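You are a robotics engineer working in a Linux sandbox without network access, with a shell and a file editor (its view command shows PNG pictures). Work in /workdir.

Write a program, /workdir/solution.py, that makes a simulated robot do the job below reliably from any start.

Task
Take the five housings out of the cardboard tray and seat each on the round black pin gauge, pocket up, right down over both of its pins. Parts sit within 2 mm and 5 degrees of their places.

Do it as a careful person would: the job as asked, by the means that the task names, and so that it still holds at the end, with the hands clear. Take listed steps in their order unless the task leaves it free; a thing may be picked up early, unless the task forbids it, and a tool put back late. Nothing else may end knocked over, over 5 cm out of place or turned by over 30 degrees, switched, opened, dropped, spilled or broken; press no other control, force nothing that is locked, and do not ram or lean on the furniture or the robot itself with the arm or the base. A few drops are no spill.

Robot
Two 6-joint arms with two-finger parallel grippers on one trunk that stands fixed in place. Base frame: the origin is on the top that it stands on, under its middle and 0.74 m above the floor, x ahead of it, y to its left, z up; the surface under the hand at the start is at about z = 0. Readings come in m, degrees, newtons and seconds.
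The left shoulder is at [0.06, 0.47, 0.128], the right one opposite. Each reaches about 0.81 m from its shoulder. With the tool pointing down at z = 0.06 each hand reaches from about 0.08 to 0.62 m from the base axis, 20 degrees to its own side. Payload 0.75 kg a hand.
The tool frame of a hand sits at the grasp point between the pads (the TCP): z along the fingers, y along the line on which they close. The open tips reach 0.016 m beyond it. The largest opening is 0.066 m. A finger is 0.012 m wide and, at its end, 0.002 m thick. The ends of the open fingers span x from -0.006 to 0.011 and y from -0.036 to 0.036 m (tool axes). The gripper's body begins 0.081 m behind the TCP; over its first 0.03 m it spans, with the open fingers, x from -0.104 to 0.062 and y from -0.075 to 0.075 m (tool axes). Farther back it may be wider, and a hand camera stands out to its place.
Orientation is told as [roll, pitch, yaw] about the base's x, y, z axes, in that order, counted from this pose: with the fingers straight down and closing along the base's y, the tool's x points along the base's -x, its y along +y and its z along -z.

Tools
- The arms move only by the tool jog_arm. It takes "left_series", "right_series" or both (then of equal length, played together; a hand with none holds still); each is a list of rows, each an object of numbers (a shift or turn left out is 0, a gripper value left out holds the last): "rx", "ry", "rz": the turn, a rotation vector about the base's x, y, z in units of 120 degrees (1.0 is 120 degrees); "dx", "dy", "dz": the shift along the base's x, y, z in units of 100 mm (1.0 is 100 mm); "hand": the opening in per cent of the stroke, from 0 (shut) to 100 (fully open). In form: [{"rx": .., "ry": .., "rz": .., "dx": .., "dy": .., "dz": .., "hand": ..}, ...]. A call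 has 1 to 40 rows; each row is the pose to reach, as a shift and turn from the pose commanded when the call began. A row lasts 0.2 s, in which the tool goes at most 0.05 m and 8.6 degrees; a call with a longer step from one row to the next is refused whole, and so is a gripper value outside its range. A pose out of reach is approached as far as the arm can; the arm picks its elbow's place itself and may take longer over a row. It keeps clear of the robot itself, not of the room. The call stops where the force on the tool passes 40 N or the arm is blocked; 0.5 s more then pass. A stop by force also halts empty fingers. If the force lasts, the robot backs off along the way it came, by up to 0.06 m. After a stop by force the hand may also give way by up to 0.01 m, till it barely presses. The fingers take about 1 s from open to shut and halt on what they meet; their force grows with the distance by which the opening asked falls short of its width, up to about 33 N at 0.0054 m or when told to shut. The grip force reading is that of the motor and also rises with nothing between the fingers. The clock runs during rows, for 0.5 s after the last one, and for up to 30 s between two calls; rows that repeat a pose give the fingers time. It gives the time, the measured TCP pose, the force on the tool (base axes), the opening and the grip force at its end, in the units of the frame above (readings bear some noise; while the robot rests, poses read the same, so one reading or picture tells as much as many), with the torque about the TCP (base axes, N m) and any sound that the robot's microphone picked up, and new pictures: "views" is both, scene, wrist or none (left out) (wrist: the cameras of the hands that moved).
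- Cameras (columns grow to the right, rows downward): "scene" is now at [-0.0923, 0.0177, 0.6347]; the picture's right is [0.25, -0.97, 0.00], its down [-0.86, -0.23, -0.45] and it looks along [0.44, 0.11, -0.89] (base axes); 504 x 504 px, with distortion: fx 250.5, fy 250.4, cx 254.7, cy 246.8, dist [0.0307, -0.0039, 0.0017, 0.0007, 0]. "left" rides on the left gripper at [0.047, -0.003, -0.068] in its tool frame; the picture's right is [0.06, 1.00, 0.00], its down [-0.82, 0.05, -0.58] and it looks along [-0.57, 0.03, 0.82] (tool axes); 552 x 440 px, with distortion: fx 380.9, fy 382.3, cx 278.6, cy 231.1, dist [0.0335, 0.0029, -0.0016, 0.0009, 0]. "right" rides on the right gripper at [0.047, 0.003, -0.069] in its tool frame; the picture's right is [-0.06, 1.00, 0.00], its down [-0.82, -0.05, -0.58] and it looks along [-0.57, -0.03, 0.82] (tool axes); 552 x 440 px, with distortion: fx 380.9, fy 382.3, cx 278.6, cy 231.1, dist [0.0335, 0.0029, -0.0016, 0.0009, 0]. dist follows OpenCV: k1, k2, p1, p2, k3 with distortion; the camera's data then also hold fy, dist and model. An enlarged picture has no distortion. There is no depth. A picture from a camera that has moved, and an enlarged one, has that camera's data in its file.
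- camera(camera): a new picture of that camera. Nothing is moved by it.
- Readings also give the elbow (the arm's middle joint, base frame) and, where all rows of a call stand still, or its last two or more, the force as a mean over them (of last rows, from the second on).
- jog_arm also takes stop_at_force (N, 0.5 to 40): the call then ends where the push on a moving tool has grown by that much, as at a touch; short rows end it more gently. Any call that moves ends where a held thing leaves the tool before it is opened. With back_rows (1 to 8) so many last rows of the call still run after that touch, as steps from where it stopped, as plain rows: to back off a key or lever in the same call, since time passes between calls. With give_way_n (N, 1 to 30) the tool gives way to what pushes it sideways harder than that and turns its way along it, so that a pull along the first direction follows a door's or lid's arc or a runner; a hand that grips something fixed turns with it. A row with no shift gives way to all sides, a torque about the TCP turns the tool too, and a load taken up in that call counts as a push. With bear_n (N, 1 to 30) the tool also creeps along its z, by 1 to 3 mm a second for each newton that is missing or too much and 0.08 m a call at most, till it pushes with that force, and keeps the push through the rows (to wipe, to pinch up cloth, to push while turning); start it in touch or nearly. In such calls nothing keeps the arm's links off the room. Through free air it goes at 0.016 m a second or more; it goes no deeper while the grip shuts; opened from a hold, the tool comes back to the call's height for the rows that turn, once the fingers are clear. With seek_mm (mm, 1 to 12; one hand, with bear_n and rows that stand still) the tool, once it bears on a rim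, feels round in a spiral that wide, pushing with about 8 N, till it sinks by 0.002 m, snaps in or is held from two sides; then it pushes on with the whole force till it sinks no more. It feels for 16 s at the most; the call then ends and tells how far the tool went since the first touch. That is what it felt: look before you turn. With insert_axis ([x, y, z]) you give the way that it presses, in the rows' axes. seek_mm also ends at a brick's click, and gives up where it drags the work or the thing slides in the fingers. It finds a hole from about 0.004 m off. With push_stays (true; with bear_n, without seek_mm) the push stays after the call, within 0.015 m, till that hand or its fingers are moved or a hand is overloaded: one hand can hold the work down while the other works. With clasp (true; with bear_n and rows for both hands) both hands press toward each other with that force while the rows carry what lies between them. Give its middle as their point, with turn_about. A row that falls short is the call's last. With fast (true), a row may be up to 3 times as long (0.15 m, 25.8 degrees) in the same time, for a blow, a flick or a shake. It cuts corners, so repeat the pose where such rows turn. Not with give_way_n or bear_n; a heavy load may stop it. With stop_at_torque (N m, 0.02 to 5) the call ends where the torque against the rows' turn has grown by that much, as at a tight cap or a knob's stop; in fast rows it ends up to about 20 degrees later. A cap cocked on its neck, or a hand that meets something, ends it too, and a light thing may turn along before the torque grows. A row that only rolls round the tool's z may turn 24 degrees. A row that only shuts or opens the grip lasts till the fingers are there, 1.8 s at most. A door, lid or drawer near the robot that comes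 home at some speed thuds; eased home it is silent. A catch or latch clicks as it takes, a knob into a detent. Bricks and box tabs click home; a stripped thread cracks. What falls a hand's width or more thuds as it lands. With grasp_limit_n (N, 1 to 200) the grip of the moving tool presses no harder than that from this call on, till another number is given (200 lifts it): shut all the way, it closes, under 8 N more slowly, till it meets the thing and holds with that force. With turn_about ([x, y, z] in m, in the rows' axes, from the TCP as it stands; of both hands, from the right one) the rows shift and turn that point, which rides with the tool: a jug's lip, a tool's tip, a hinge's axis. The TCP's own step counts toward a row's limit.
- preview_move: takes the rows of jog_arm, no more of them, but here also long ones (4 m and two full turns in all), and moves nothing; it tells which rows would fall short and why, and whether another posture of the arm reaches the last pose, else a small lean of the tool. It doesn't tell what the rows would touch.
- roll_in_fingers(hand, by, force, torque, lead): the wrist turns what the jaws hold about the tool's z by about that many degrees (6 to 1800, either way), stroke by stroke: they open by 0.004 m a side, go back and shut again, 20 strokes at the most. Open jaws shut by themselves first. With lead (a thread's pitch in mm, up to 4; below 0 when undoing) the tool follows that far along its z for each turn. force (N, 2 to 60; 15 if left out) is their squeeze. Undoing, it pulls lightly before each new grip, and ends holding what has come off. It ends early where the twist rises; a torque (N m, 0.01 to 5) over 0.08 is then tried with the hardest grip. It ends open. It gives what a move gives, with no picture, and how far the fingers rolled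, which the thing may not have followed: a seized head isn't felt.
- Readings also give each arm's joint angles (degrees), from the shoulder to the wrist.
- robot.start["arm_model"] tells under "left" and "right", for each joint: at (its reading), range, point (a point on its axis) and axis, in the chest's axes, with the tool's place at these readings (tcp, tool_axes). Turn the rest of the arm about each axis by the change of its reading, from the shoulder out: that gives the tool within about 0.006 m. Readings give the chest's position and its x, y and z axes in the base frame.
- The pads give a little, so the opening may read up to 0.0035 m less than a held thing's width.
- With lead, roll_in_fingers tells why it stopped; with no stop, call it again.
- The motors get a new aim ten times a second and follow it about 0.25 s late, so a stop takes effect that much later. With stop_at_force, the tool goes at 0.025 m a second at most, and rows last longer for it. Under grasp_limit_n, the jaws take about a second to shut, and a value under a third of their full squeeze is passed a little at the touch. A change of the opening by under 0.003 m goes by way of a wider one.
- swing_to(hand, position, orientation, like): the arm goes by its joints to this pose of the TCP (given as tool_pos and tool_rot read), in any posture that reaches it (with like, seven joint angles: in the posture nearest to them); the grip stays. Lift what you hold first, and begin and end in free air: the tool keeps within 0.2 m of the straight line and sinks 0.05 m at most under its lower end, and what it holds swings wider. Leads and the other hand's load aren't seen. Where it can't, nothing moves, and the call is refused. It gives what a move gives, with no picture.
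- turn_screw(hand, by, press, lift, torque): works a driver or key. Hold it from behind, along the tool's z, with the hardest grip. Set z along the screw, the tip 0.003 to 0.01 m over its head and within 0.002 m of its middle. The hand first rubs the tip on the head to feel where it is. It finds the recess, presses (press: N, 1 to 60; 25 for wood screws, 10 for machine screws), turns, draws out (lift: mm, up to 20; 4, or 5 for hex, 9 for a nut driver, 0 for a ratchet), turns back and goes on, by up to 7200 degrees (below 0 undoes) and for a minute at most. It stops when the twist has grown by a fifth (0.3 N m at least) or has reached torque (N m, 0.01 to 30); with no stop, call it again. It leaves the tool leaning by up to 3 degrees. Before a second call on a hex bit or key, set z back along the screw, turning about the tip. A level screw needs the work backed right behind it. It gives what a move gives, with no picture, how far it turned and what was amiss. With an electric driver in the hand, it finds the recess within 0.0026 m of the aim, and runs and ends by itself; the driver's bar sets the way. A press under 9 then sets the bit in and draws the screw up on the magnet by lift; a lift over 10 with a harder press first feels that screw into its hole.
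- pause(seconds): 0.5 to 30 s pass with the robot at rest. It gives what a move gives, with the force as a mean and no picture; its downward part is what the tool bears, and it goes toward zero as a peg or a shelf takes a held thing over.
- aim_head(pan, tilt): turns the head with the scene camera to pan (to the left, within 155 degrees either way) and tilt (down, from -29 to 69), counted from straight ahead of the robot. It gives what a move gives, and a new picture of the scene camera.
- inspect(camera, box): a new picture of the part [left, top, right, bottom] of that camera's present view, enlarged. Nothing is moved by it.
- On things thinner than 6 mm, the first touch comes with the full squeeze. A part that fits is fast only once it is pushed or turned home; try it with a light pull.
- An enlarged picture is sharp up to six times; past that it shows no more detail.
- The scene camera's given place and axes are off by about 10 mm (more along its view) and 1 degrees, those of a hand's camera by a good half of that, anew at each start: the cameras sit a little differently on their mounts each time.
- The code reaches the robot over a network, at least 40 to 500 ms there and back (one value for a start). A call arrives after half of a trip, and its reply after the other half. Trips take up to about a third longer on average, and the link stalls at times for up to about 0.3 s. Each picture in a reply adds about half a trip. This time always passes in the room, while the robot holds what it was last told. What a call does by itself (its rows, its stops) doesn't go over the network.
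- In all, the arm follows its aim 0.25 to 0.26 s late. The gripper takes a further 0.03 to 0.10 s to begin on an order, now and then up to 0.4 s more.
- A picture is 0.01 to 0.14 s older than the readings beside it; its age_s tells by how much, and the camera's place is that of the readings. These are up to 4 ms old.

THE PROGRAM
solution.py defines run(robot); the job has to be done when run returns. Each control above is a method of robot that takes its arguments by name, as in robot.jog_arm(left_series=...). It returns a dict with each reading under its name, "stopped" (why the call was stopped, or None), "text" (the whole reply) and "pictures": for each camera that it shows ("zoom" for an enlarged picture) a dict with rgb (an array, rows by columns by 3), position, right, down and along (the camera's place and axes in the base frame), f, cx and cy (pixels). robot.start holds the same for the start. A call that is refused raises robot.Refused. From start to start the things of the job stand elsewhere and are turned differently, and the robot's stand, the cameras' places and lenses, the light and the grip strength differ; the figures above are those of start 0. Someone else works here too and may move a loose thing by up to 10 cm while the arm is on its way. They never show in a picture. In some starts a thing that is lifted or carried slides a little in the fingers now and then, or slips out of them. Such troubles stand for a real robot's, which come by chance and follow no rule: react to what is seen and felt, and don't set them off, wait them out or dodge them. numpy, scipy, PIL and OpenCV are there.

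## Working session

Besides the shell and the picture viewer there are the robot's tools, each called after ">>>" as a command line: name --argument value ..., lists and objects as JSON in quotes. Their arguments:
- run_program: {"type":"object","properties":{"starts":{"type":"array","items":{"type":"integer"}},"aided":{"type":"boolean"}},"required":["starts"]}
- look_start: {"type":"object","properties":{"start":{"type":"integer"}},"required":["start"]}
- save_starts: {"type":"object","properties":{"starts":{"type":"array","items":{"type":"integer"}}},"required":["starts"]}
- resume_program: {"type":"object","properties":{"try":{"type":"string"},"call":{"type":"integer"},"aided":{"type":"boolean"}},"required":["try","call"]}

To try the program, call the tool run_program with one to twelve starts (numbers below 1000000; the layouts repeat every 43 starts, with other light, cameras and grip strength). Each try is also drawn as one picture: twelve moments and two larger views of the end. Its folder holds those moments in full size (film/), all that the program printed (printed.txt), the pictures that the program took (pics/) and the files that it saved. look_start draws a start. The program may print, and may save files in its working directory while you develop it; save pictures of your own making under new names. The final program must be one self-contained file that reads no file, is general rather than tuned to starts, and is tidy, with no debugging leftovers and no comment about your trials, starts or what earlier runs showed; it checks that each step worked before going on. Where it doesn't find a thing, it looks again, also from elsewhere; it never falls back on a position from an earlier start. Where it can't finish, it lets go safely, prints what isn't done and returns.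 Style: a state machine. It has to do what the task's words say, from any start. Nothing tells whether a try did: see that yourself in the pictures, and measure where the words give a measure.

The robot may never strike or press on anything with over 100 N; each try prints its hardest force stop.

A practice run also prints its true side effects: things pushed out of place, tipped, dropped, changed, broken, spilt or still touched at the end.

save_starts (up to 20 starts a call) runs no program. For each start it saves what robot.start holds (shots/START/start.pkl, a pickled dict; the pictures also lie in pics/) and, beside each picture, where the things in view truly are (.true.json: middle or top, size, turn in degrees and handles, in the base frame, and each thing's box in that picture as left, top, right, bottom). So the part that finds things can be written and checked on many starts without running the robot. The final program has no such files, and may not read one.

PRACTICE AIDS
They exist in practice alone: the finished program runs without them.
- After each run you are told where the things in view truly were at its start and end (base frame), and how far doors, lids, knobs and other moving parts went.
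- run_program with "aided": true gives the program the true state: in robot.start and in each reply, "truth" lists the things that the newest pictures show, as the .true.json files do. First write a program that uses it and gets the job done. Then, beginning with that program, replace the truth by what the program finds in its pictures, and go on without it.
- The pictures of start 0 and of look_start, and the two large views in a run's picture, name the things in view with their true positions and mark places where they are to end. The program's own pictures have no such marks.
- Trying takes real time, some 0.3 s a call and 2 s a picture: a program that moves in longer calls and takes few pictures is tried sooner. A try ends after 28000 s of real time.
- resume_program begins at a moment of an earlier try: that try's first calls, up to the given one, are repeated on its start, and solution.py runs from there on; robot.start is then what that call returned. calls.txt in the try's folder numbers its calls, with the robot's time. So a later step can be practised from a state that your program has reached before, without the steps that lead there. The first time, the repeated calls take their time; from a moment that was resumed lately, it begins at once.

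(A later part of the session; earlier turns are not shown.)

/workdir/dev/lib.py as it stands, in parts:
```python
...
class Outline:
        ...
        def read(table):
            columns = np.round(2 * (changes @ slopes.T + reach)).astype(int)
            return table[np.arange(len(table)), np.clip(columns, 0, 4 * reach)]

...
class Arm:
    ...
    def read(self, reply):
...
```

```bash
cd /workdir && cat src/d_bench.py src/e_plan.py
```

```text
# ---------------------------------------------------------------- the bench

TABLE_LOW, TABLE_HIGH = np.array([-0.05, -0.7]), np.array([0.75, 0.7])


class Head:
    """The head camera. Its mounting is corrected so that the gauge's plate lies level at its height."""

    def __init__(self, robot):
        self.robot = robot
        self.aims = itertools.cycle([(0, 62), (20, 58), (-20, 58), (0, 52)])
        self.mounting = IDENTITY
        self.told = self.wide = None

    def turn(self):
        """Face the bench, each time from another direction."""
        pan, tilt = next(self.aims)
        self.robot.aim_head(pan=pan, tilt=tilt)

    def overview(self):
        picture = self.robot.camera(camera="scene")["pictures"]["scene"]
        self.told = camera_pose(picture)
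        self.wide = View(picture, self.told @ self.mounting)
        return self.wide

    def enlarge(self, centre, half):
        """An enlarged picture of the square about a place on the bench."""
        pixels = self.wide.project(grid([-half, half], [-half, half], [0, 0.03]) + (centre[0], centre[1], 0))
        low = np.clip(pixels.min(0), 0, self.wide.size - 30)
        high = np.clip(pixels.max(0), low + 30, self.wide.size)
        picture = self.robot.inspect(camera="scene", box=[int(value) for value in (*low, *high)])["pictures"]["zoom"]
        return View(picture, self.wide.pose @ inverse(self.told) @ camera_pose(picture))

    def level_by(self, gauge):
        """Correct the camera by a sighting of the gauge, and give the gauge's corrected pose."""
        change = levelling(gauge, self.wide.eye, PLATE_HEIGHT)
        self.wide.pose = change @ self.wide.pose
        self.mounting = inverse(self.told) @ self.wide.pose
        return change @ gauge


def levelling(pose, pivot, height):
    """The turn about a pivot, and the lift, that make a pose level at this height."""
    axis = np.cross(pose[:3, 2], (0, 0, 1))
    turn = axis * tilt_of(pose) / max(np.linalg.norm(axis), 1e-9)
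    change = frame(pivot, turn) @ frame(-pivot)
    return raised(change, height - (change @ pose)[2, 3])


def box_distance(points, half):
    """Signed level distance of points from a box about the origin."""
    beyond = np.abs(points[..., :2]) - half
    return np.linalg.norm(np.maximum(beyond, 0), axis=-1) + np.minimum(beyond.max(-1), 0)


class Bench:
    """What is known of the things on the bench."""

    MAP_STEP = 0.005

    def __init__(self, shoulders):
        self.gauge = self.tray = self.clutter = None
        self.loose = []         # housings that the head camera shows flat on the bench or in the tray
        self.strays = []        # housings that are toppled, on the gauge or hidden from it
        self.placed = {}        # seated housings, by station
        self.failed_grasps = []
        # The head's pole and the arms' feet, as upright cylinders: middle, radius and top.
        self.posts = [((0, 0), 0.046, 0.03)] + [((-0.2 * z, 0), 0.033, z + 0.04) for z in (0.03, 0.1, 0.18, 0.3)]
        for shoulder in shoulders:
            self.posts += [(shoulder[:2], 0.08, 0.2), (shoulder[:2], 0.115, 0.04)]

    def station(self, number):
        return self.gauge @ station(number)

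    def free_stations(self):
        return [number for number in range(COUNT) if number not in self.placed]

    def housings(self):
        return self.strays + self.loose + list(self.placed.values())

    def is_stray(self, housing):
        return any(pose is housing for pose in self.strays)

    def forget(self, housing):
        self.loose = [pose for pose in self.loose if pose is not housing]
        self.strays = [pose for pose in self.strays if pose is not housing]

    def add_stray(self, pose, eye):
        """Enter a sighting. Off the gauge, it is moved along the line of sight to its floor, and out of the walls."""
        def overlap(option):
            hull = place(option, HULL)
            distances, tops = self.obstacles(hull, middle, None)
            return max(0.0005, np.minimum(-distances, tops[:, None] - hull[:, 2]).max())

        middle = place(pose, MIDDLE)
        drop = lowest(pose) - self.floor_at(middle)
        if not self.on_gauge(middle) and drop < 0.025:
            pose = moved(pose, (middle - eye) * drop / (eye - middle)[2])
            shifts = sorted(grid(span(0.012, 0.002), span(0.012, 0.002), [0]), key=np.linalg.norm)
            pose = min((moved(pose, shift) for shift in shifts), key=overlap)
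        self.strays.append(pose)

    def unknown(self, view, sightings):
        """The sightings that are not in line with a known housing."""
        return [seen for seen in sightings if all(view.gap(seen.pose, pose) > 0.03 for pose in self.housings())]

    def given_up(self, pose):
        """Whether taking a housing at this place has failed so often that there may be none."""
        return sum(spacing(pose, tried) < 0.02 for _, tried in self.failed_grasps) > 5

    def on_gauge(self, point):
        return np.linalg.norm(point[:2] - self.gauge[:2, 3]) < PLATE_RADIUS

    def in_tray(self, point):
        return box_distance(place(inverse(self.tray), point), TRAY_OUTER) < 0

    def floor_at(self, point):
        return TRAY_FLOOR * self.in_tray(point) + PLATE_HEIGHT * self.on_gauge(point)

    def hide_walls(self, view):
        """Leave out what the tray's walls may cover of a housing."""
        for axis, sign in grid([0, 1], [-1, 1]):
            spans = [(-half, half) for half in TRAY_OUTER]
            spans[axis] = (sign * TRAY_INNER[axis], sign * TRAY_OUTER[axis])
            view.hide(place(self.tray, grid(*spans, [TRAY_FLOOR + HOUSING_HEIGHT, TRAY_HEIGHT])), 2)

    def sort_by_colour(self, view):
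        """The places of a plan of the bench, those that have its colour, and those that have another."""
        points, image, seen = view.plan(TABLE_LOW, TABLE_HIGH, 0, self.MAP_STEP)
        tint = np.diff(np.log(image + 5), axis=2)
        beyond = np.linalg.norm(points[..., :2] - self.gauge[:2, 3], axis=2) - PLATE_RADIUS
        usual = np.median(tint[seen & (beyond > 0.005) & (beyond < 0.06)], 0)
        alike = np.linalg.norm(tint - usual, axis=2) < 0.55 * np.linalg.norm(usual)
        seen &= points[..., 0] > 0.06
        bare, foreign = (ndimage.binary_opening(seen & kind, iterations=2) for kind in (alike, ~alike))
        return points, bare, foreign

    def edge(self, view, side):
        """How far the bench shows to the left (side 1) or to the right (side -1); a wall may stand beyond."""
        points, bare, _ = self.sort_by_colour(view)
        return np.max(points[bare][:, 1] * side, initial=0.52)

    def map_clutter(self, view):
        """Map the distance to whatever differs from the bench's colour and is not a known thing."""
        view.hide(place(self.tray, grid(*np.outer(TRAY_OUTER + 0.006, (-1, 1)), [0, TRAY_HEIGHT])), 2)
        view.hide(place(self.gauge, cylinder(0, PLATE_RADIUS + 0.005, -PLATE_HEIGHT, 0.005, 24)), 2)
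        for pose in self.housings():
            hide_housing(view, pose)
        foreign = self.sort_by_colour(view)[2]
        outside, inside = (ndimage.distance_transform_edt(area) for area in (~foreign, foreign))
        self.clutter = (outside - inside) * self.MAP_STEP

    def obstacles(self, points, centre, ignore):
        """Level distances of points from each thing, with its top, on centre's side of the tray's walls."""
        in_tray = place(inverse(self.tray), points)
        walls = -box_distance(in_tray, TRAY_INNER) if self.in_tray(centre) else box_distance(in_tray, TRAY_OUTER)
        if self.on_gauge(centre):
            posts = self.posts + [(pin[:2], 0.005, pin[2]) for pin in place(self.gauge, np.vstack(GAUGE_MARKS[:2]))]
        else:
            posts = self.posts + [(self.gauge[:2, 3], PLATE_RADIUS, PLATE_HEIGHT)]
        for pose in self.housings():
            if pose is not ignore:
                posts += [(place(pose, MIDDLE + (offset, 0, 0))[:2], radius, place(pose, hull)[:, 2].max())
                          for offset, radius, hull in ((0, BODY_RADIUS, BODY_HULL), (EAR_OFFSET, EAR_RADIUS, EAR_HULL))]
        distances = [np.linalg.norm(points[:, :2] - middle, axis=1) - radius for middle, radius, _ in posts]
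        return np.array([walls] + distances), np.array([TRAY_HEIGHT] + [top for _, _, top in posts])

    def clearance(self, points, centre, ignore=None):
        """How far each point stays from all things as it comes down from above."""
        distances, tops = self.obstacles(points, centre, ignore)
        above = points[:, 2] - tops[:, None]
        gaps = np.where(above > 0, np.hypot(np.maximum(distances, 0), above), distances)
        cells = ((points[:, :2] - TABLE_LOW) / self.MAP_STEP).T
        clutter = ndimage.map_coordinates(self.clutter, cells, order=1, mode="nearest")
        return np.minimum(gaps.min(0), clutter + 0.2 * points[:, 2])

    def highest_between(self, start, end):
        """The top of what a carried housing passes on its way."""
        way = np.linspace(start[:3, 3], end[:3, 3], 60)
        in_tray = place(inverse(self.tray), way)
        over_wall = (box_distance(in_tray, TRAY_OUTER) < 0.07) & (box_distance(in_tray, TRAY_INNER) > -0.07)
        return TRAY_HEIGHT if over_wall.any() else PLATE_HEIGHT + HOUSING_HEIGHT


# ---------------------------------------------------------------- planning

def gripper_points(opening):
    """Points on the fingers and on the gripper's body, in the grip frame."""
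    fingers = [(x, side * y, -up) for up in (0, 0.007, 0.014, 0.022, 0.032, 0.044, 0.052, 0.065) for side in (-1, 1)
               for x in (-0.005 - 0.36 * up, 0, 0.005 + 0.22 * up)
               for y in (opening / 2, opening / 2 + 0.002 + 0.43 * up)]
    body = np.vstack([grid([-0.045, 0, 0.035], [-0.075, 0.075], [-0.097, -0.112, -0.13]),
                      grid([-0.108, 0.058], [-0.035, 0, 0.035], [-0.1, -0.112, -0.125, -0.14, -0.17]),
                      grid([-0.075, -0.04, 0, 0.03], [-0.035, 0, 0.035], [-0.1]),
                      grid([0.052], [-0.02, 0.02], [-0.084]), grid([-0.045, 0.045], [-0.045, 0.045], [-0.25])])
    return np.array(fingers), body


class Grasp:
    """A way to hold a housing: across its diameter, or pinched by its rim.

    Against the housing's axis, the hand leans about the line on which it closes. It lays the
    housing down with no more than a given slant; the rest of the lean is left as the housing's
    tilt, from which it falls flat if that is under 60 degrees, and else may stand on its edge.
    """

    def __init__(self, angle, lean, pinch_side=0, slant=20 * DEG):
        self.angle, self.lean, self.pinch = angle, lean, bool(pinch_side)
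        self.opening = 0.014 if pinch_side else 0.061
        leaning = POINTING_DOWN @ frame(turn=(0, lean, 0))
        if pinch_side:
            rim = level_frame((0.0235, 0, 0.006 + 0.005 * abs(np.sin(lean))), pinch_side * np.pi / 2)
            self.grip = level_frame((0, 0, 0), angle) @ rim @ leaning
        else:
            shallow = 0.004 * abs(np.sin(lean)) * np.sign(round(np.cos(lean), 6))
            self.grip = level_frame(MIDDLE + (0, 0, shallow), angle) @ leaning @ frame((0, 0, 0.004))
        self.fingers, self.body = gripper_points(self.opening)
        laid = frame(MIDDLE, (np.clip(lean, -slant, slant) - lean) * self.grip[:3, 1]) @ frame(-MIDDLE)
        self.laid = raised(laid, -lowest(laid))
        gain = np.interp(tilt_of(laid) / DEG, [0, 55, 75, 100, 115, 180], [1, 0.6, 0.2, 0.15, 0.01, 0.005])
        self.promise = gain / (1 + unrest(laid) / 0.02)   # how much nearer to pocket up it will lie

    def spares_ear(self):
        """Whether the fingers stay clear of the housing's own ear."""
        x, y, z = place(inverse(self.grip), np.linspace(EAR_HULL, EAR_HULL * (1, 1, 0), 6)).T
        return np.max([z, x - 0.005 + 0.22 * z, 0.36 * z - 0.005 - x, BODY_RADIUS - np.abs(y)], 0).min() > 0.0025

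    def holds_at(self, opening):
        """Whether the fingers' opening fits this hold."""
        return 0.0002 < opening < 0.008 if self.pinch else 0.044 < opening < 0.054

    def merit(self, bench, arm, housing, ignore):
        """How much room this hold leaves around a housing at this pose; below zero it is unfit."""
        grip, floor = housing @ self.grip, lowest(housing)
        slant, fingers, body = tilt_of(grip @ POINTING_DOWN), place(grip, self.fingers), place(grip, self.body)
        failed = any(np.array_equal(grasp.grip, self.grip) and spacing(pose, housing) < 0.01
                     for grasp, pose in bench.failed_grasps)
        if failed or slant > 52 * DEG or fingers[:, 2].min() < floor + 0.001 or body[:, 2].min() < floor + 0.025:
            return -1.0
        reserve = min(map(arm.chain.reserve, (grip, raised(grip, 0.085), grip @ frame((0, 0, -0.085)))))
        if reserve < 0:
            return -1.0
        gaps = bench.clearance(np.vstack([fingers, body]), place(housing, MIDDLE), ignore)
        room = min(gaps[:len(fingers)].min() - 0.003, 0.4 * (gaps[len(fingers):].min() - 0.005))
        if room < 0:
            return room
        ease = (1 - 0.3 * self.pinch - 0.05 * abs(arm.chain.wrist_angles(grip)[2])) * (1 - slant / (70 * DEG))
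        return min(room, 0.012) * ease * (0.55 + 15 * min(reserve, 0.03))


class Shove(Grasp):
    """The shut fingers, set down behind a housing so as to push it along a level way."""

    pinch = False
    fingers, body = gripper_points(0)

    def __init__(self, housing, push, height, yaw, lean):
        self.push = push
        tip, hull, way = place(housing, MIDDLE) + (0, 0, height), place(housing, HULL), unit(push)
        back = np.max((tip - hull) @ way + 0.43 * np.maximum(hull[:, 2] - tip[2], 0)) + 0.007
        start = frame(tip - back * way, lean * way) @ level_frame((0, 0, 0), yaw) @ POINTING_DOWN
        self.grip = inverse(housing) @ start


LEANS = np.radians([0, -15, 15])
SEATING_GRASPS = [Grasp(angle * DEG, 0) for angle in (0, -10, 10, -20, 20)]
CARRYING_GRASPS = [Grasp((angle + half) * DEG, lean)
                   for angle, half, lean in grid(span(45, 15), (0, 180), LEANS)]
CARRYING_GRASPS += [Grasp(angle * DEG, lean, side)
                    for angle, side, lean in grid((45, 60, 75, 90, 102, 113, 187, 194, 288, 300, 313), (-1, 1), LEANS)]
TURNING_GRASPS = list(filter(Grasp.spares_ear, (
    Grasp(angle * DEG, lean * DEG, 0, slant * DEG)
    for angle, lean, slant in grid(range(0, 360, 10), span(180, 15), (20, 35, 50)) if slant < abs(lean) + 21)))


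@dataclass
class Move:
    """One carry of a housing: to a station of the gauge, or else to a spot."""
    arm: Arm
    housing: np.ndarray
    grasp: Grasp
    goal: np.ndarray
    station: int = None
    tries: int = 0


def plan_seating(bench, arm, housing):
    """The move that takes a housing straight to a free station, if there is one."""
    options = []
    for grasp in SEATING_GRASPS:
        taking = grasp.merit(bench, arm, housing, housing)
        for number in bench.free_stations() if taking > 0.002 else ():
            giving = grasp.merit(bench, arm, bench.station(number), housing)
            if giving > 0:
                move = Move(arm, housing, grasp, bench.station(number), number)
                options.append((taking * (1 - abs(grasp.angle)) + 0.1 * giving, move))
    return max(options, key=lambda option: option[0])[1] if options else None


def free_spots(bench, arms, housing):
    """Places within reach of these arms, roomiest first."""
    spots = grid(np.arange(0.08, 0.5, 0.01), np.arange(-0.4, 0.4, 0.01), [0])
    stretch = np.max([np.linalg.norm(spots[:, :2] - arm.chain.shoulder[:2], axis=1) for arm in arms], 0)
    inside = bench.in_tray(spots)
    room = np.zeros(len(spots))
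    for side in (inside, ~inside):
        if side.any():
            room[side] = bench.clearance(spots[side], spots[side][0], housing)
    to_gauge = np.linalg.norm(spots - bench.gauge[:3, 3], axis=1)
    score = np.minimum(room, 0.085) - 0.3 * np.maximum(stretch - 0.5, 0) - 0.02 * to_gauge
    chosen = []
    for k in np.argsort(-score):
        if stretch[k] < 0.55 and room[k] > 0.055 and all(np.linalg.norm(spots[k] - other) > 0.04 for other in chosen):
            chosen.append(spots[k])
    return [(x, y, bench.floor_at((x, y, 0))) for x, y, _ in chosen[:10]]


def choose_spot(bench, arm, grasp, taker, spots, housing):
    """The pose at one of these spots at which the arm can leave a housing for the taker, if there is one."""
    options = []
    for rank, spot in enumerate(spots):
        for yaw in np.arange(0, 360, 15) * DEG:
            flat = level_frame(spot, yaw)
            merit = 1.5 * grasp.merit(bench, arm, flat @ grasp.laid, housing)
            if merit > 0.002 and abs(grasp.lean) < 20 * DEG:
                merit = min(merit, *(hold.merit(bench, taker, flat, housing) for hold in SEATING_GRASPS[-2:]))
            if merit > 0.002:
                options.append((merit * (1 - 0.03 * rank), flat @ grasp.laid))
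    return max(options, key=lambda option: option[0])[1] if options else None


def plan_relay(bench, arm, taker, housing, grasps):
    """The move, if there is one, that lays a housing down for the taker, or turns it toward pocket up."""
    merits = [grasp.merit(bench, arm, housing, housing) * grasp.promise for grasp in grasps]
    spots = free_spots(bench, (arm, taker), housing)
    for k in np.argsort(merits)[::-1][:len(grasps) // 13]:
        goal = choose_spot(bench, arm, grasps[k], taker, spots, housing) if merits[k] > 0 else None
        if goal is not None:
            return Move(arm, housing, grasps[k], goal)
    return None


def plan_shove(bench, arm, housing):
    """The push, if there is one, that brings a housing from a tight place to the most room."""
    middle, options = place(housing, MIDDLE), []
    heights, yaws = [0, 0.55 * (middle[2] - lowest(housing))], arm.chain.bearing(middle) + span(90 * DEG, 30 * DEG)
    postures = grid(heights, yaws, LEANS)
    for heading, length in grid(np.arange(0, 360, 15) * DEG, [0.05, 0.08]):
        push = length * np.array([np.cos(heading), np.sin(heading), 0])
        track = (*middle[:2], lowest(housing)) + np.linspace(0, push, 8)
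        room = np.minimum(bench.clearance(track, middle, housing), track[:, 0])
        for posture in postures if room.min() > min(room[0], 0.03) - 0.003 else ():
            shove = Shove(housing, push, *posture)
            merit = min(shove.merit(bench, arm, moved(housing, shift), housing) for shift in np.linspace(0, push, 4))
            if merit > 0:
                options.append((min(room[-1], 0.06) + merit, Move(arm, housing, shove, moved(housing, push))))
    return max(options, key=lambda option: option[0])[1] if options else None


def nearer_first(arms, point):
    return sorted(arms, key=lambda arm: np.linalg.norm(arm.chain.shoulder - point))


def plans(bench, seater, arms):
    """Moves, or None where there is none, in the order in which they are wanted.

    A stray housing comes first, then one that can be seated at once, then the nearest.
    """
    def relays(housing, grasps):
        return (plan_relay(bench, arm, seater, housing, grasps) for arm in nearer_first(arms, housing[:3, 3]))

    def rescues(housing):
        yield from relays(housing, TURNING_GRASPS)
        yield from (plan_shove(bench, arm, housing) for arm in nearer_first(arms, housing[:3, 3]))

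    options = [(housing, plan_seating(bench, seater, housing)) for housing in bench.strays + bench.loose]
    options.sort(key=lambda option: (not bench.is_stray(option[0]), not option[1], spacing(option[0], bench.gauge)))
    for housing, seating in options:
        yield seating
        yield from rescues(housing) if toppled(housing) else relays(housing, CARRYING_GRASPS)
    for housing, _ in options:
        yield from relays(housing, CARRYING_GRASPS) if toppled(housing) else rescues(housing)
```

```bash
cd /workdir && grep -n "def find_gauge" -A 48 src/b_vision.py; cat dev/sub.py; cat dev/tail_dev.py; cat dev/t23.py; cat dev/st.py
```

```text
558:def find_gauge(view, pose, shift, turn):
559-    """The gauge, searched by its pins and screws within this shift and turn of a pose."""
560-    marks = GAUGE_MARKS.reshape(-1, 3)
561-    spots = spot_image(view, pose[:3, 3])
562-    scale = view.pixels_per_metre(pose[:3, 3])
563-    sight = unit(pose[:3, 3] - view.eye)
564-    step = 0.003
565-    blurred = np.sqrt(cv2.GaussianBlur(spots, (0, 0), 0.8 * step * scale))
566-    shifts = grid(span(shift, step), span(shift, step), [0])
567-    depth = np.linalg.norm(pose[:3, 3] - view.eye)
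568-    options = []
569-    for yaw, stretch in grid(span(turn, 2 * DEG), span(0.12, 0.03)):
570-        turned = moved(pose, sight * depth * stretch, (0, 0, yaw))
571-        scores = sample(blurred, view.project(place(turned, marks) + shifts[:, None])).sum(1)
572-        options.append((scores.max(), moved(turned, shifts[scores.argmax()])))
573-    options.sort(key=lambda option: -option[0])
574-    reaches = np.geomspace(max(2.0, 0.004 * scale), 1.5, 7)
575-    fits = [GAUGE.fit(view, option, reaches, leeway(0.02, 0.02, 6, 6)) for _, option in options[:4]]
576-    return best_of(*(Sighting(fit, PINS.quality(view, fit, 0.17)) for fit in fits))
577-
578-
579-def measure_gauge(view, pose, stations, slack):
580-    """Fit the gauge, within this leeway of a pose, together with the housings on these stations."""
581-    clear, pieces = view.clear.copy(), []
582-    for seat in sorted(map(station, stations), key=lambda seat: spacing(pose @ seat, view.pose)):
583-        pieces.append(HOUSING.piece("mark", HOUSING.project(view, pose @ seat)[2], seat))
584-        hide_housing(view, pose @ seat)
585-    shown, marks = GAUGE.project(view, pose)[2], GAUGE.on("pin", "screw")
586-    whole = Outline(pieces + [GAUGE.piece("mark", shown & marks), GAUGE.piece("plate", shown & ~marks)])
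587-    view.clear = clear
588-    pose = whole.fit(view, whole.explore(view, whole.slide(view, pose, slack[0]), slack), (2.5, 2, 1.5, 1.5), slack)
589-    values = whole.only("mark").agreement(view, pose)
590-    return Sighting(pose, values.sum() / max(len(values), 100))
591-
592-
593-def find_tray(view, low, high):
594-    """The tray, found by its brown inside."""
595-    points, image, seen = view.plan(low, high, TRAY_HEIGHT, 0.003)
596-    warmth = np.log(image[..., 0] + 10) - np.log(image[..., 2] + 10)
597-    warmth = cv2.GaussianBlur(warmth, (0, 0), 1.0) * seen
598-    usual, warmest = np.percentile(warmth[seen], [60, 98.5])
599-    labels, count = ndimage.label(ndimage.binary_opening(warmth > usual + 0.6 * (warmest - usual)))
600-    if not count:
601-        return None
602-    inside = points[labels == np.bincount(labels[labels > 0]).argmax()][:, :2]
603-    centre, sides, degrees = cv2.minAreaRect(inside.astype(np.float32))
604-    rough = level_frame((*centre, 0), (degrees + 90 * (sides[0] > sides[1])) * DEG)
605-    options = [rough @ frame((x, y, 0)) for x, y in grid(span(0.012, 0.004), span(0.036, 0.004))]
606-    options.sort(key=lambda option: -TRAY.quality(view, option))
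def sub(path, old, new):
    s=open(path).read(); assert s.count(old)==1,(path,old,s.count(old)); open(path,'w').write(s.replace(old,new))
A,B,C,D,E,F=['/workdir/src/'+n+'.py' for n in('a_geometry','b_vision','c_arm','d_bench','e_plan','f_job')]

import pickle, time, os, traceback
_D = open('diag.txt', 'w'); _S = {'n': 0, 'view': None, 'img': None, 'k': 0, 'truth': None, 'tt': -1}
os.makedirs('ov', exist_ok=True)
def _say(*a):
    print(f"[{_S['n']}]", *a, file=_D, flush=True)
def _f(p): return f"({p[0,3]*1e3:.1f},{p[1,3]*1e3:.1f},{p[2,3]*1e3:.1f} y{yaw_of(p)/DEG:.1f} t{tilt_of(p)/DEG:.1f})"
def _d(a, b): return str((difference(a, b) * [1e3, 1e3, 1e3, 1/DEG, 1/DEG, 1/DEG]).round(1).tolist()).replace(' ', '')
def _truth():
    return ' '.join(f"{x['name'].split()[-1][:4]}({x['centre'][0]*1e3:.0f},{x['centre'][1]*1e3:.0f},{x['centre'][2]*1e3:.0f} y{x.get('yaw')} t{x.get('tilt')})" for x in _S['truth'] or [] if 'hous' in x['name'] or 'tray' in x['name'])
class Rec:
    def __init__(s, robot): s._r = robot; s.start = robot.start; s.Refused = robot.Refused; s.log = []
    def __getattr__(s, name):
        def call(**k):
            _S['n'] += 1
            r = getattr(s._r, name)(**k)
            light = dict(r)
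            if light.get('pictures'):
                light['pictures'] = {c: dict(p, rgb=cv2.imencode('.png', p['rgb'])[1]) for c, p in r['pictures'].items()}
            s.log.append((name, k, light)); _S['last'] = r
            if 'left_contact_force' in r: _S['r'] = r
            if r.get('truth'): _S['truth'] = r['truth']
            if r.get('stopped'): _say('STOPPED', r['stopped'])
            return r
        return call
def _draw(outline, pose, col):
    v = _S['view']
    if outline is HOUSING and place(inverse(pose), v.eye)[2] < 0.55 * np.linalg.norm(place(inverse(pose), v.eye)): outline = housing_shown(v, pose)
    if _S['img'] is None:
        _S['img'] = v.rgb[..., ::-1].copy()
    px, n, sh = outline.project(v, pose)
    for p in px[sh]: cv2.circle(_S['img'], (int(p[0]*16), int(p[1]*16)), 12, col, -1, cv2.LINE_AA, 4)
    cv2.imwrite(f"ov/{_S['k']:04d}.jpg", _S['img'])
_views = []
_look = Arm.look
def look(self):
    v = _look(self); _S.update(view=v, img=None, k=_S['n'])
    j = _S['job']; b = j.bench
    _views.append(dict(n=_S['n'], side=self.side, pose=v.pose.copy(), grip=self.pose, opening=self.opening, held=None if j.held is None else j.held.copy(), gauge=b.gauge, tray=b.tray, placed=dict(b.placed), loose=[p.copy() for p in b.loose], strays=[p.copy() for p in b.strays], housing=j.move.housing.copy() if j.move else None, state=_S.get('state')))
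    cv2.imwrite(f"ov/{_S['k']:04d}.jpg", v.rgb[..., ::-1]); return v
Arm.look = look
_correct = Arm.correct
def correct(self, seen, actual):
    g = actual is _S['job'].bench.gauge; o = GAUGE if g else HOUSING; v = _S['view']
    _draw(o, seen, (0, 255, 0))
    q = max(_S.pop('gq')) if g else _S['seen'].quality if toppled(seen) else HOUSING.quality(v, seen, 0.17)
    d = _d(seen, actual); _correct(self, seen, actual)
    j = _S['job']; extra = ''
    if g and j.held is not None and j.move: extra = 'held-goal ' + _d(self.pose @ j.held, j.move.goal)
    elif not g and j.move: extra = 'grip-goal ' + _d(self.pose, j.move.housing @ j.move.grasp.grip)
    _say('   ', 'gauge' if g else 'housing', f'q{q:.2f}', 'off', d, extra, 'F', str(_S['r'][self.side + '_contact_force']).replace(' ', ''))
Arm.correct = correct
_mh = measure_housing
def measure_housing(view, pose, slack):
    r = _mh(view, pose, slack); _S['seen'] = r
    if _S.get('state') == 'survey' and slack is AT_REST: _say('    station', f'q{r.quality:.2f}', _d(r.pose, pose))
    elif slack is AFTER_A_SLIDE or slack is WHEN_TOPPLED or (r.quality < GOOD_FIT and slack[5] < 3): _say('    weak/wide', f'q{r.quality:.2f}', _d(r.pose, pose))
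    return r
_mg = measure_gauge
def measure_gauge(view, pose, stations, slack):
    r = _mg(view, pose, stations, slack); _S.setdefault('gq', []).append(r.quality)
    if slack is OFF_COURSE: _say('    gauge-wide', np.round(_S['gq'], 2).tolist())
    return r
_fh = find_housings
def find_housings(view, *a, **k):
    r = _fh(view, *a, **k)
    if view is _S['view']:
        for s in r: _draw(HOUSING, s.pose, (255, 255, 0))
        _say('    found', [f'{_f(s.pose)} q{s.quality:.2f}' for s in r])
    return r
_ft = find_toppled
def find_toppled(view, spot, floor):
    _S['quiet'] = 1; r = _ft(view, spot, floor); _S['quiet'] = 0
    _say('    toppled?', spot.round(3), _f(r.pose), f'q{r.quality:.2f}', 'n', r.pose[:3, 2].round(2), 'x', r.pose[:3, 0].round(2))
    if view is _S['view']: _draw(HOUSING, r.pose, (255, 0, 255))
    return r
_enter = Job.enter
def enter(self, pose, view):
    _say('    enter', _f(pose), _d(pose, min((self.bench.station(k) for k in range(5)), key=lambda s: spacing(s, pose))))
    return _enter(self, pose, view)
Job.enter = enter
def _wrap(name):
    f = getattr(Job, name)
    def g(self, *a, **k):
        _say(name, f"t={_S['r']['t']:.0f}" if 'r' in _S else ''); _S['state'] = name
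        try: r = f(self, *a, **k)
        except BaseException as e:
            _say('TROUBLE', name, repr(e), '| truth', _truth())
            if not isinstance(e, Trouble): traceback.print_exc(file=_D); _D.flush()
            raise
        if name == 'survey': _say('   loose', *[_f(p) for p in self.bench.loose], 'strays', *[_f(p) for p in self.bench.strays], 'placed', list(self.bench.placed))
        if name == 'choose' and self.move:
            m = self.move; _say('   move', m.arm.side, _f(m.housing), *(['shove'] if isinstance(m.grasp, Shove) else ['pinch' if m.grasp.pinch else 'diam', round(m.grasp.angle/DEG), round(m.grasp.lean/DEG)]), f'merit {m.grasp.merit(self.bench, m.arm, m.housing, m.housing)*1e3:.1f}', '->', _f(m.goal), m.station)
        return r
    g.__name__ = name
    setattr(Job, name, g)
for _n in [n for n in Job.__dict__ if n in 'prepare locate_gauge meet_gauge survey seek choose approach confirm take carry set_down line_up lower release recover sweep check finish put_aside shove'.split()]: _wrap(_n)
_ov = Head.overview
def overview(self):
    r = _ov(self)
    if _S['truth']: _say('   truth', _truth())
    return r
Head.overview = overview
_sh = Job.sight_held
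def sight_held(self):
    old = self.held; arm = self.move.arm
    keep = {}
    global hide_housing
    hh = hide_housing
    def spy(view, pose):
        keep['q'] = housing_shown(view, pose).support(view, pose) if abs(self.move.grasp.lean) > 0.3 else HOUSING.quality(view, pose); _draw(HOUSING, pose, (0, 0, 255)); hh(view, pose)
    hide_housing = spy
    try: v = _sh(self)
    finally: hide_housing = hh
    c = np.abs(difference(self.held, old) * [1e3, 1e3, 1e3, 1/DEG, 1/DEG, 1/DEG]).max()
    _say('    held', f"q{keep['q']:.2f}", ('CHANGE ' + _d(self.held, old)) if c > 1 else '', 'vs plan', _d(self.held, inverse(self.move.grasp.grip)), 'w', arm.opening, 'z', round((arm.pose @ self.held)[2, 3]*1e3, 1))
    return v
Job.sight_held = sight_held
def run(robot):
    rec = Rec(robot); job = Job(rec); _S['job'] = job; t = time.process_time()
    try: job.run()
    finally:
        _say('END cpu', round(time.process_time() - t), 'patience', job.patience, 'placed', len(job.bench.placed), 't', _S['r']['t'])
        pickle.dump((robot.start, rec.log), open('log.pkl', 'wb')); pickle.dump(_views, open('views.pkl', 'wb'))
# z and force through set_down / lower
from hl import *
import glob,re
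def spans(d,state):
    L=[(int(m.group(1)),m.group(2)) for l in open(d+'/diag.txt') for m in [re.match(r'\[(\d+)\] ([a-z_]+) t=',l)] if m]
    return [(a[0],b[0]) for a,b in zip(L,L[1:]) if a[1]==state]
if __name__=='__main__':
  state=sys.argv[1]
  for pat in sys.argv[2:]:
    out=[]
    for d in sorted(glob.glob(f'/workdir/runs/{pat}*')):
        st,log=pickle.load(open(d+'/log.pkl','rb'))
        for a,b in spans(d,state)[:6]:
            seq=[(('left' if 'left_series' in k else 'right'),r) for n,k,r in log[a:b] if n=='jog_arm']
            if not seq: continue
            s=seq[0][0]; p=seq[0][1][s+'_tool_pos']; reach=np.hypot(p[0]-0.06,abs(p[1])-0.47)
            out.append((reach,d[-3:],a,' '.join(f"{r[s+'_tool_pos'][2]*1e3:.1f}/{r[s+'_contact_force'][2]:.0f}" for _,r in seq)))
    out.sort()
    print(pat,len(out))
    for o in out[:7]+out[7::max(1,len(out)//7)]: print(f'  {o[0]:.2f}',*o[1:])
# summary of a batch: python3 dev/st.py 016
import sys,glob,re,numpy as np
tot={}
for d in sorted(glob.glob(f'/workdir/runs/{sys.argv[1]}_*/diag.txt')):
    L=open(d).read().splitlines(); c=lambda s: sum(bool(re.search(s,l)) for l in L)
    gq=[float(m.group(1)) for l in L for m in [re.search(r'gauge q([\d.]+)',l)] if m]
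    hq=[float(m.group(1)) for l in L for m in [re.search(r'(?:housing|held) q([\d.]+)',l)] if m]
    sq=[float(m.group(1)) for l in L for m in [re.search(r'station q([-\d.]+)',l)] if m]
    print(d.split('/')[-2],'moves',c(r'\] +move'),'take',c(r'\] take'),'lineup',c(r'\] line_up'),'check',c(r'\] check'),'sweep',c(r'\] sweep'),'aside',c(r'\] put_aside'),'trouble',c('TROUBLE'),'slides',c('weak/wide'),'minq g',min(gq,default=0),'h',min(hq,default=0),'st',min(sq,default=0),L[-1].split('] ')[-1])
```

```bash
cd /workdir && ls runs | tail -15; ls runs/029_start228; ls shots | head -50 | tr '\n' ' '; python3 -c "
import json,glob
f=sorted(glob.glob('shots/*/pics/*scene*.true.json'))[0]
print(open(f).read()[:2500])"
```

```text
028_start248
028_start249
028_start250
029_start227
029_start228
029_start251
029_start252
029_start253
029_start254
029_start255
029_start256
029_start257
029_start259
029_start285
029_start293
calls.txt
diag.txt
film
film.png
log.pkl
ov
pics
printed.txt
solution.py
views.pkl
0 1 10 11 12 13 14 15 16 17 18 19 2 20 21 22 23 24 25 26 27 28 29 3 30 31 32 33 34 35 36 37 38 39 4 40 41 42 5 6 7 8 9 {"time_s": 0.0, "things": [{"name": "deburred housing", "centre": [0.327, 0.46, 0.012], "size": [0.066, 0.051, 0.017], "yaw": -140.0, "tilt": 0, "foot_top_z": [0.003, 0.02], "box": [145, 185, 163, 204]}, {"name": "deburred housing", "centre": [0.373, 0.341, 0.012], "size": [0.066, 0.051, 0.017], "yaw": -130.0, "tilt": 0, "foot_top_z": [0.003, 0.02], "box": [186, 182, 202, 199]}, {"name": "deburred housing", "centre": [0.295, 0.308, 0.012], "size": [0.066, 0.051, 0.017], "yaw": 55.0, "tilt": 0, "foot_top_z": [0.003, 0.02], "box": [189, 204, 206, 223]}, {"name": "deburred housing", "centre": [0.342, 0.166, 0.012], "size": [0.066, 0.051, 0.017], "yaw": -20.0, "tilt":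 0, "foot_top_z": [0.003, 0.02], "box": [235, 200, 252, 220]}, {"name": "deburred housing", "centre": [0.217, 0.128, 0.012], "size": [0.066, 0.051, 0.017], "yaw": -60.0, "tilt": 0, "foot_top_z": [0.003, 0.02], "box": [235, 239, 258, 256]}, {"name": "tagged cardboard tray", "centre": [0.325, 0.284, 0.026], "size": [0.206, 0.459, 0.052], "yaw": -15.0, "tilt": 0, "foot_top_z": [0.0, 0.052], "box": [121, 150, 290, 268]}]}
```

```bash
cd /workdir && sed -n 1,330p src/b_vision.py
```

```text
# ---------------------------------------------------------------- pictures

def sample(image, pixels):
    """Bilinear samples of an image; zero outside it."""
    flat = np.clip(np.asarray(pixels, np.float32).reshape(-1, 2), -1e4, 1e4)
    count = len(flat)
    padded = np.pad(flat, ((0, -count % 1024), (0, 0))).reshape(-1, 1024, 2)
    values = cv2.remap(image, padded, None, cv2.INTER_LINEAR, borderMode=cv2.BORDER_CONSTANT)
    return values.reshape(-1, *image.shape[2:])[:count].reshape(np.shape(pixels)[:-1] + image.shape[2:])


def direction_field(image, blur, faint=0.02):
    """Edge directions as doubled-angle vectors, near unit length on any distinct edge."""
    smooth = np.log(cv2.GaussianBlur(image.astype(np.float32), (0, 0), blur) + 15)
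    slope = cv2.Sobel(smooth, cv2.CV_32F, 1, 0) / 8 + 1j * cv2.Sobel(smooth, cv2.CV_32F, 0, 1) / 8
    doubled = (slope ** 2).sum(2)
    doubled /= np.abs(doubled) + faint ** 2
    return np.dstack([doubled.real, doubled.imag]).astype(np.float32)


def doubled_angles(normals):
    return np.c_[normals[:, 0] ** 2 - normals[:, 1] ** 2, 2 * normals[:, 0] * normals[:, 1]]


def distinctness(strength):
    return np.clip((strength - 0.02) / 0.06, 0, 1)


def camera_pose(picture):
    return frame_from_axes([picture["right"], picture["down"], picture["along"]], picture["position"])


def peaks(score, reach, least):
    """Indices of the local maxima of an array, best first."""
    found = np.argwhere((score == ndimage.maximum_filter(score, reach)) & (score > least))
    return found[np.argsort(-score[tuple(found.T)])]


class View:
    """A picture together with the believed pose of its camera."""

    def __init__(self, picture, pose):
        self.rgb = picture["rgb"]
        self.pose = pose
        self.focal = np.array([picture["f"], picture.get("fy", picture["f"])], float)
        self.centre = np.array([picture["cx"], picture["cy"]], float)
        self.distortion = np.array(picture.get("dist", np.zeros(5)), float)
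        self.size = np.array(self.rgb.shape[1::-1])
        self.smooth = cv2.GaussianBlur(self.rgb.astype(np.float32), (0, 0), 0.7)
        self.clear = np.zeros(self.rgb.shape[:2], np.float32)
        self.clear[3:-3, 3:-3] = 1
        self.field = direction_field(self.rgb, 1.0, min(0.03, 0.01 + 0.0002 * np.median(self.rgb)))

    @property
    def eye(self):
        return self.pose[:3, 3]

    def project(self, points):
        local = (np.asarray(points, float) - self.eye) @ self.pose[:3, :3]
        x, y = np.moveaxis(np.clip(local[..., :2] / np.maximum(local[..., 2:], 1e-3), -2, 2), -1, 0)
        k1, k2, p1, p2, k3 = self.distortion
        r = x * x + y * y
        gain = 1 + r * (k1 + r * (k2 + r * k3))
        bent = [x * gain + 2 * p1 * x * y + p2 * (r + 2 * x * x), y * gain + p1 * (r + 2 * y * y) + 2 * p2 * x * y]
        return np.stack(bent, -1) * self.focal + self.centre

    def pixels_per_metre(self, point):
        return self.focal[0] / max((point - self.eye) @ self.pose[:3, 2], 0.02)

    def gap(self, first, second):
        """How far apart the middles of two housings are across the line of sight."""
        return np.linalg.norm(np.cross(unit(place(first, MIDDLE) - self.eye), place(second, MIDDLE) - self.eye))

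    def shows(self, pixels):
        return sample(self.clear, pixels) > 0.99

    def hide(self, points, margin=3):
        """Leave out the part of the picture that the hull of these points covers."""
        points = np.linspace(points[:, None], points[None], 40).reshape(-1, 3)
        local = place(inverse(self.pose), points)
        ahead = np.abs(local[:, :2]).max(1) < 1.5 * local[:, 2]
        if ahead.any():
            hull = cv2.convexHull(np.round(self.project(points[ahead])).astype(np.int32))
            cv2.fillConvexPoly(self.clear, hull, 0)
            cv2.polylines(self.clear, [hull], True, 0, 2 * margin)

    def plan(self, low, high, height, step):
        """The level plane at this height seen from above: places, colours and what is in view."""
        xs, ys = (np.arange(a, b, step) for a, b in zip(low, high))
        points = grid(xs, ys, [height]).reshape(len(xs), len(ys), 3)
        shrink = self.pixels_per_metre(points[len(xs) // 2, len(ys) // 2]) * step
        image = cv2.GaussianBlur(self.rgb.astype(np.float32), (0, 0), max(0.3, 0.4 * shrink))
        pixels = self.project(points)
        return points, sample(image, pixels), self.shows(pixels)


# ---------------------------------------------------------------- edge models

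def leeway(shift, height, tilt, turn):
    """How far a thing may be from an expected pose, in its own axes; the angles are in degrees."""
    return np.array([shift, shift, height, tilt * DEG, tilt * DEG, turn * DEG])


class Outline:
    """Points on a thing's edges, with tangents, and the names of the parts they lie on.

    sense is +1 where the picture is darker to the tangent's right, -1 where it is brighter,
    and 0 where it may be either.
    """

    def __init__(self, pieces, facing=None):
        self.pieces, self.facing = pieces, facing
        self.points = np.vstack([piece[1] for piece in pieces])
        self.tangents = np.vstack([piece[2] for piece in pieces])
        self.parts = np.concatenate([[piece[0]] * len(piece[1]) for piece in pieces])
        self.sense = np.concatenate([np.broadcast_to(piece[3], len(piece[1])) for piece in pieces])

    def only(self, *parts):
        return Outline([piece for piece in self.pieces if piece[0] in parts], self.facing)

    def on(self, *parts):
        return np.isin(self.parts, parts)

    def piece(self, part, chosen, pose=IDENTITY):
        """The chosen points, moved by a pose, as a piece of another outline."""
        return part, place(pose, self.points[chosen]), self.tangents[chosen] @ pose[:3, :3].T, self.sense[chosen]

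    def faces(self, view, pose):
        """Which points the thing itself does not hide."""
        return self.facing(self, place(inverse(pose), view.eye)) if self.facing else np.ones(len(self.points), bool)

    def project(self, view, pose):
        """Pixels, unit normals and visibility of the points."""
        pixels = view.project(place(pose, self.points))
        along = view.project(place(pose, self.points + 1e-4 * self.tangents)) - pixels
        along /= np.linalg.norm(along, axis=1, keepdims=True) + 1e-12
        return pixels, np.c_[-along[:, 1], along[:, 0]], view.shows(pixels) & self.faces(view, pose)

    def agreement(self, view, pose):
        """How well the picture's edges run along each point that shows, from -1 to 1."""
        pixels, normals, shown = self.project(view, pose)
        return (sample(view.field, pixels) * doubled_angles(normals)).sum(1)[shown]

    def quality(self, view, pose, least_share=0.3):
        """Mean agreement, lessened where less than this share of the points shows."""
        values = self.agreement(view, pose)
        return values.sum() / max(len(values), least_share * len(self.points))

    def support(self, view, pose):
        """Mean agreement, lessened where few points show or the edges all run one way, as on a wall."""
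        pixels, normals, shown = self.project(view, pose)
        directions = doubled_angles(normals[shown])
        values = (sample(view.field, pixels)[shown] * directions).sum(1)
        weights = np.maximum(values, 0)
        straightness = np.linalg.norm(weights @ directions) / (weights.sum() + 1e-9)
        return (values.sum() * (1 - straightness ** 4) + 9) / (len(values) + 30)

    def slopes(self, view, pose, pixels, normals):
        """How the points move along their normals as the thing shifts and turns."""
        nudged = np.array([place(pose @ frame(nudge[:3], nudge[3:]), self.points) for nudge in np.eye(6) * 1e-5])
        return ((view.project(nudged) - pixels) * normals).sum(2).T * 1e5

    def edges_across(self, view, pixels, normals, reach):
        """The edges on each point's normal, in half pixels: their offsets and their strengths."""
        steps = np.arange(-reach - 1, reach + 1.1, 0.5)
        profile = sample(view.smooth, pixels[:, None] + normals[:, None] * steps[:, None])
        slope = (profile[:, :-2] - profile[:, 2:]) / (profile.mean((1, 2), keepdims=True) + 20)
        strength = np.linalg.norm(slope, axis=2)
        before, top, after = strength[:, :-2], strength[:, 1:-1], strength[:, 2:]
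        peak = (top > before) & (top >= after) & (slope[:, 1:-1].sum(2) * self.sense[:, None] >= 0)
        between = np.clip((before - after) / np.minimum(before - 2 * top + after, -1e-9), -1, 1)
        return steps[2:-2] + 0.25 * between, top * peak

    def slide(self, view, pose, reach, count=20):
        """The pose, shifted level by up to reach in so many steps, at which the edges agree best."""
        pixels, normals, _ = self.project(view, pose)
        chosen = self.faces(view, pose)
        steps = span(reach, max(reach / count, 1.2 / view.pixels_per_metre(pose[:3, 3])))
        shifts = grid(steps, steps, [0])
        moves = view.project(pose[:3, 3] + shifts) - view.project(pose[:3, 3])
        field = sample(cv2.copyTo(view.field, np.uint8(view.clear)), pixels[chosen] + moves[:, None])
        return moved(pose, shifts[(field.reshape(len(shifts), -1) @ doubled_angles(normals[chosen]).ravel()).argmax()])

    def explore(self, view, pose, slack):
        """The best of many fits begun around a pose, as a single one may catch on a parallel edge."""
        pixels, normals, shown = self.project(view, pose)
        if not shown.any():
            return pose
        spread = 0.001 * view.pixels_per_metre(pose[:3, 3])
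        reach = int(5 * spread) + 4
        offsets, strength = self.edges_across(view, pixels, normals, reach)
        places = pixels[:, None] + normals[:, None] * offsets[..., None]
        along = (sample(view.field, places) * doubled_angles(normals)[:, None]).sum(2)
        edges = (distinctness(strength) * np.maximum(along, 0) * view.shows(places))[shown]
        slopes = self.slopes(view, pose, pixels, normals)[shown]
        normal, stiffness = slopes.T @ slopes, np.diag(slack ** -2.0)
        scatter = np.linalg.cholesky(np.linalg.inv(stiffness + normal / (len(edges) * spread ** 2)))
        changes = np.vstack([np.zeros(6), np.random.default_rng(0).standard_normal((200, 6)) @ scatter.T])
        solver = np.linalg.inv(normal + 10 * stiffness)

        def read(table):
            columns = np.round(2 * (changes @ slopes.T + reach)).astype(int)
            return table[np.arange(len(table)), np.clip(columns, 0, 4 * reach)]

        for width in (0.35 * spread + 0.8, 0.9):
            hills = ndimage.gaussian_filter1d(edges, 2 * width, axis=1) * 5 * width
            pull = np.gradient(hills, 0.5, axis=1) * width ** 2
            for _ in range(10):
                changes += (2 * read(pull) @ slopes - 10 * changes @ stiffness) @ solver
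        best = changes[(read(hills).mean(1) - 0.01 * ((changes / slack) ** 2).sum(1)).argmax()]
        return pose @ frame(best[:3], best[3:])

    def fit(self, view, pose, reaches, slack):
        """Refine a pose by the edges within each of these reaches, in pixels, in turn."""
        start, change, stiffness = pose, np.zeros(6), slack ** -2.0
        for reach in reaches:
            pixels, normals, shown = self.project(view, pose)
            offsets, strength = self.edges_across(view, pixels, normals, np.ceil(reach))
            best = np.arange(len(pixels)), (np.sqrt(strength) * np.exp(-(offsets / reach) ** 2)).argmax(1)
            gaps, weight = offsets[best], shown * distinctness(strength[best]) / max(1.0, reach / 2) ** 2
            slopes, step = self.slopes(view, pose, pixels, normals), np.zeros(6)
            for scale in reach * np.array([0.6, 0.4, 0.25, 0.2, 0.2]):
                trust = weight / (1 + ((gaps - slopes @ step) / scale) ** 2)
                normal = slopes.T @ (slopes * trust[:, None]) + np.diag(stiffness)
                step = np.linalg.solve(normal, slopes.T @ (gaps * trust) - stiffness * change)
            change = change + step
            pose = start @ frame(change[:3], change[3:])
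        return pose


def arc(part, centre, radius, count, gaps=(), sense=0):
    degrees = (np.arange(count) + 0.5) * 360 / count
    for low, high in gaps:
        degrees = degrees[(degrees - low) % 360 > high - low]
    cos, sin, zero = np.cos(degrees * DEG), np.sin(degrees * DEG), 0 * degrees
    return part, np.asarray(centre) + radius * np.c_[cos, sin, zero], np.c_[-sin, cos, zero], sense


def cylinder(x, radius, bottom, top, count):
    """Points on both rims of an upright cylinder that stands on the x axis."""
    return np.vstack([arc("", (x, 0, z), radius, count)[1] for z in (bottom, top)])


def line(part, start, end, count, sense=0):
    start, end = np.array(start), np.array(end)
    tangent = (end - start) / np.linalg.norm(end - start)
    return part, np.linspace(start, end, count), np.tile(tangent, (count, 1)), sense


def outward_facing(outline, eye):
    """Cosine between the line of sight and each point's level outward normal."""
    sight = eye - outline.points
    outward = np.cross(outline.tangents, (0, 0, 1))
    return (sight * outward).sum(1) / np.linalg.norm(sight, axis=1)


def housing_facing(outline, eye):
    points, sight = outline.points, eye - outline.points

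    def radius_at(height):
        crossing = points + sight * ((height - points[:, 2]) / sight[:, 2])[:, None]
        return np.hypot(crossing[:, 0], crossing[:, 1])

    shown = ~outline.on("step", "floor", "boss", "hole") | (radius_at(HOUSING_HEIGHT) < POCKET_RADIUS - 0.0008)
    shown &= ~outline.on("foot") | (outward_facing(outline, eye) > 0.12)
    return shown & ~(outline.on("floor") & (radius_at(BOSS_HEIGHT) < BOSS_RADIUS + 0.0007))


def gauge_facing(outline, eye):
    facing = outward_facing(outline, eye)
    return np.select([outline.on("foot"), outline.on("edge")], [facing > 0.1, facing < -0.05], True)


def tray_facing(outline, eye):
    return ~outline.on("foot") | (outward_facing(outline, eye) > 0.1)


def housing_outline():
    """The edges that show from above."""
    top, ear = (0, 0, HOUSING_HEIGHT), (EAR_OFFSET, 0, HOUSING_HEIGHT + 0.0001)
    gap = (NOTCH[0] - 12, NOTCH[1] + 3)
    return Outline([
        arc("rim", top, BODY_RADIUS, 110, [gap, (-16, 16)]),
        arc("pocket", top, POCKET_RADIUS, 100, [gap], sense=-1),
        arc("foot", (0, 0, 0.0003), BODY_RADIUS, 70, [(-35, 35)]),
        arc("step", (0, 0, STEP_HEIGHT), STEP_RADIUS, 50, [(139, 160), (240, 261)]),
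        arc("floor", (0, 0, 0.00278), 0.01257, 40),
        arc("boss", (0, 0, BOSS_HEIGHT), BOSS_RADIUS, 36),
        arc("boss", (0, 0, BOSS_HEIGHT), BORE_RADIUS, 36),
        arc("ear", ear, EAR_RADIUS, 40, [(130, 230)]),
        arc("ear", ear, EAR_HOLE_RADIUS, 30),
        *(arc("hole", hole, 0.00123, 12, sense=-1) for hole in SCREW_HOLES),
    ], housing_facing)


def side_pieces():
    """The housing's further edges, which show from the side or from behind."""
    ear = (EAR_OFFSET, 0, 0)
    corners = BODY_RADIUS * np.c_[np.cos(np.radians(NOTCH)), np.sin(np.radians(NOTCH))]
    return [
        arc("bore", (0, 0, 0), BORE_RADIUS, 24),
        arc("ear", ear, EAR_RADIUS, 30, [(130, 230)]),
        arc("ear", ear, EAR_HOLE_RADIUS, 18),
        arc("notch", (0, 0, NOTCH_HEIGHT), BODY_RADIUS, 110, [(NOTCH[1], NOTCH[0] + 360)]),
        *(line("notch", (*corner, 0.0135), (*corner, 0.0165), 3) for corner in corners),
    ]


def gauge_marks():
    """Middles of the bright spots: bore pin tops, ear pin tops and screw heads."""
    rings = [(STATION_RADIUS, BORE_PIN_HEIGHT, 0), (STATION_RADIUS - EAR_OFFSET, EAR_PIN_HEIGHT, 0),
             (SCREW_RADIUS, 0.001, 0.5)]
    return np.array([[place(level_frame((0, 0, 0), (k + phase) * 2 * np.pi / COUNT), (radius, 0, height))
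                      for k in range(COUNT)] for radius, height, phase in rings])


def gauge_outline():
    pieces = [arc("edge", (0, 0, -0.0006), PLATE_RADIUS, 120), arc("foot", (0, 0, -PLATE_HEIGHT), PLATE_RADIUS, 120)]
    for bore_pin, ear_pin, screw in zip(*GAUGE_MARKS):
        pieces += [arc("pin", bore_pin, 0.0029, 16, sense=1), arc("pin", ear_pin, 0.0023, 14, sense=1),
                   arc("screw", screw, 0.00405, 28, sense=1)]
    return Outline(pieces, gauge_facing)


def tray_outline():
    corners = TRAY_OUTER * [(1, -1), (1, 1), (-1, 1), (-1, -1)]
    pieces = []
    for start, end, top in zip(corners, np.roll(corners, -1, 0), (0.0495, 0.0455) * 2):
        start, end = start + 0.04 * (end - start), end + 0.04 * (start - end)
        count = int(np.linalg.norm(end - start) / 0.008)
```

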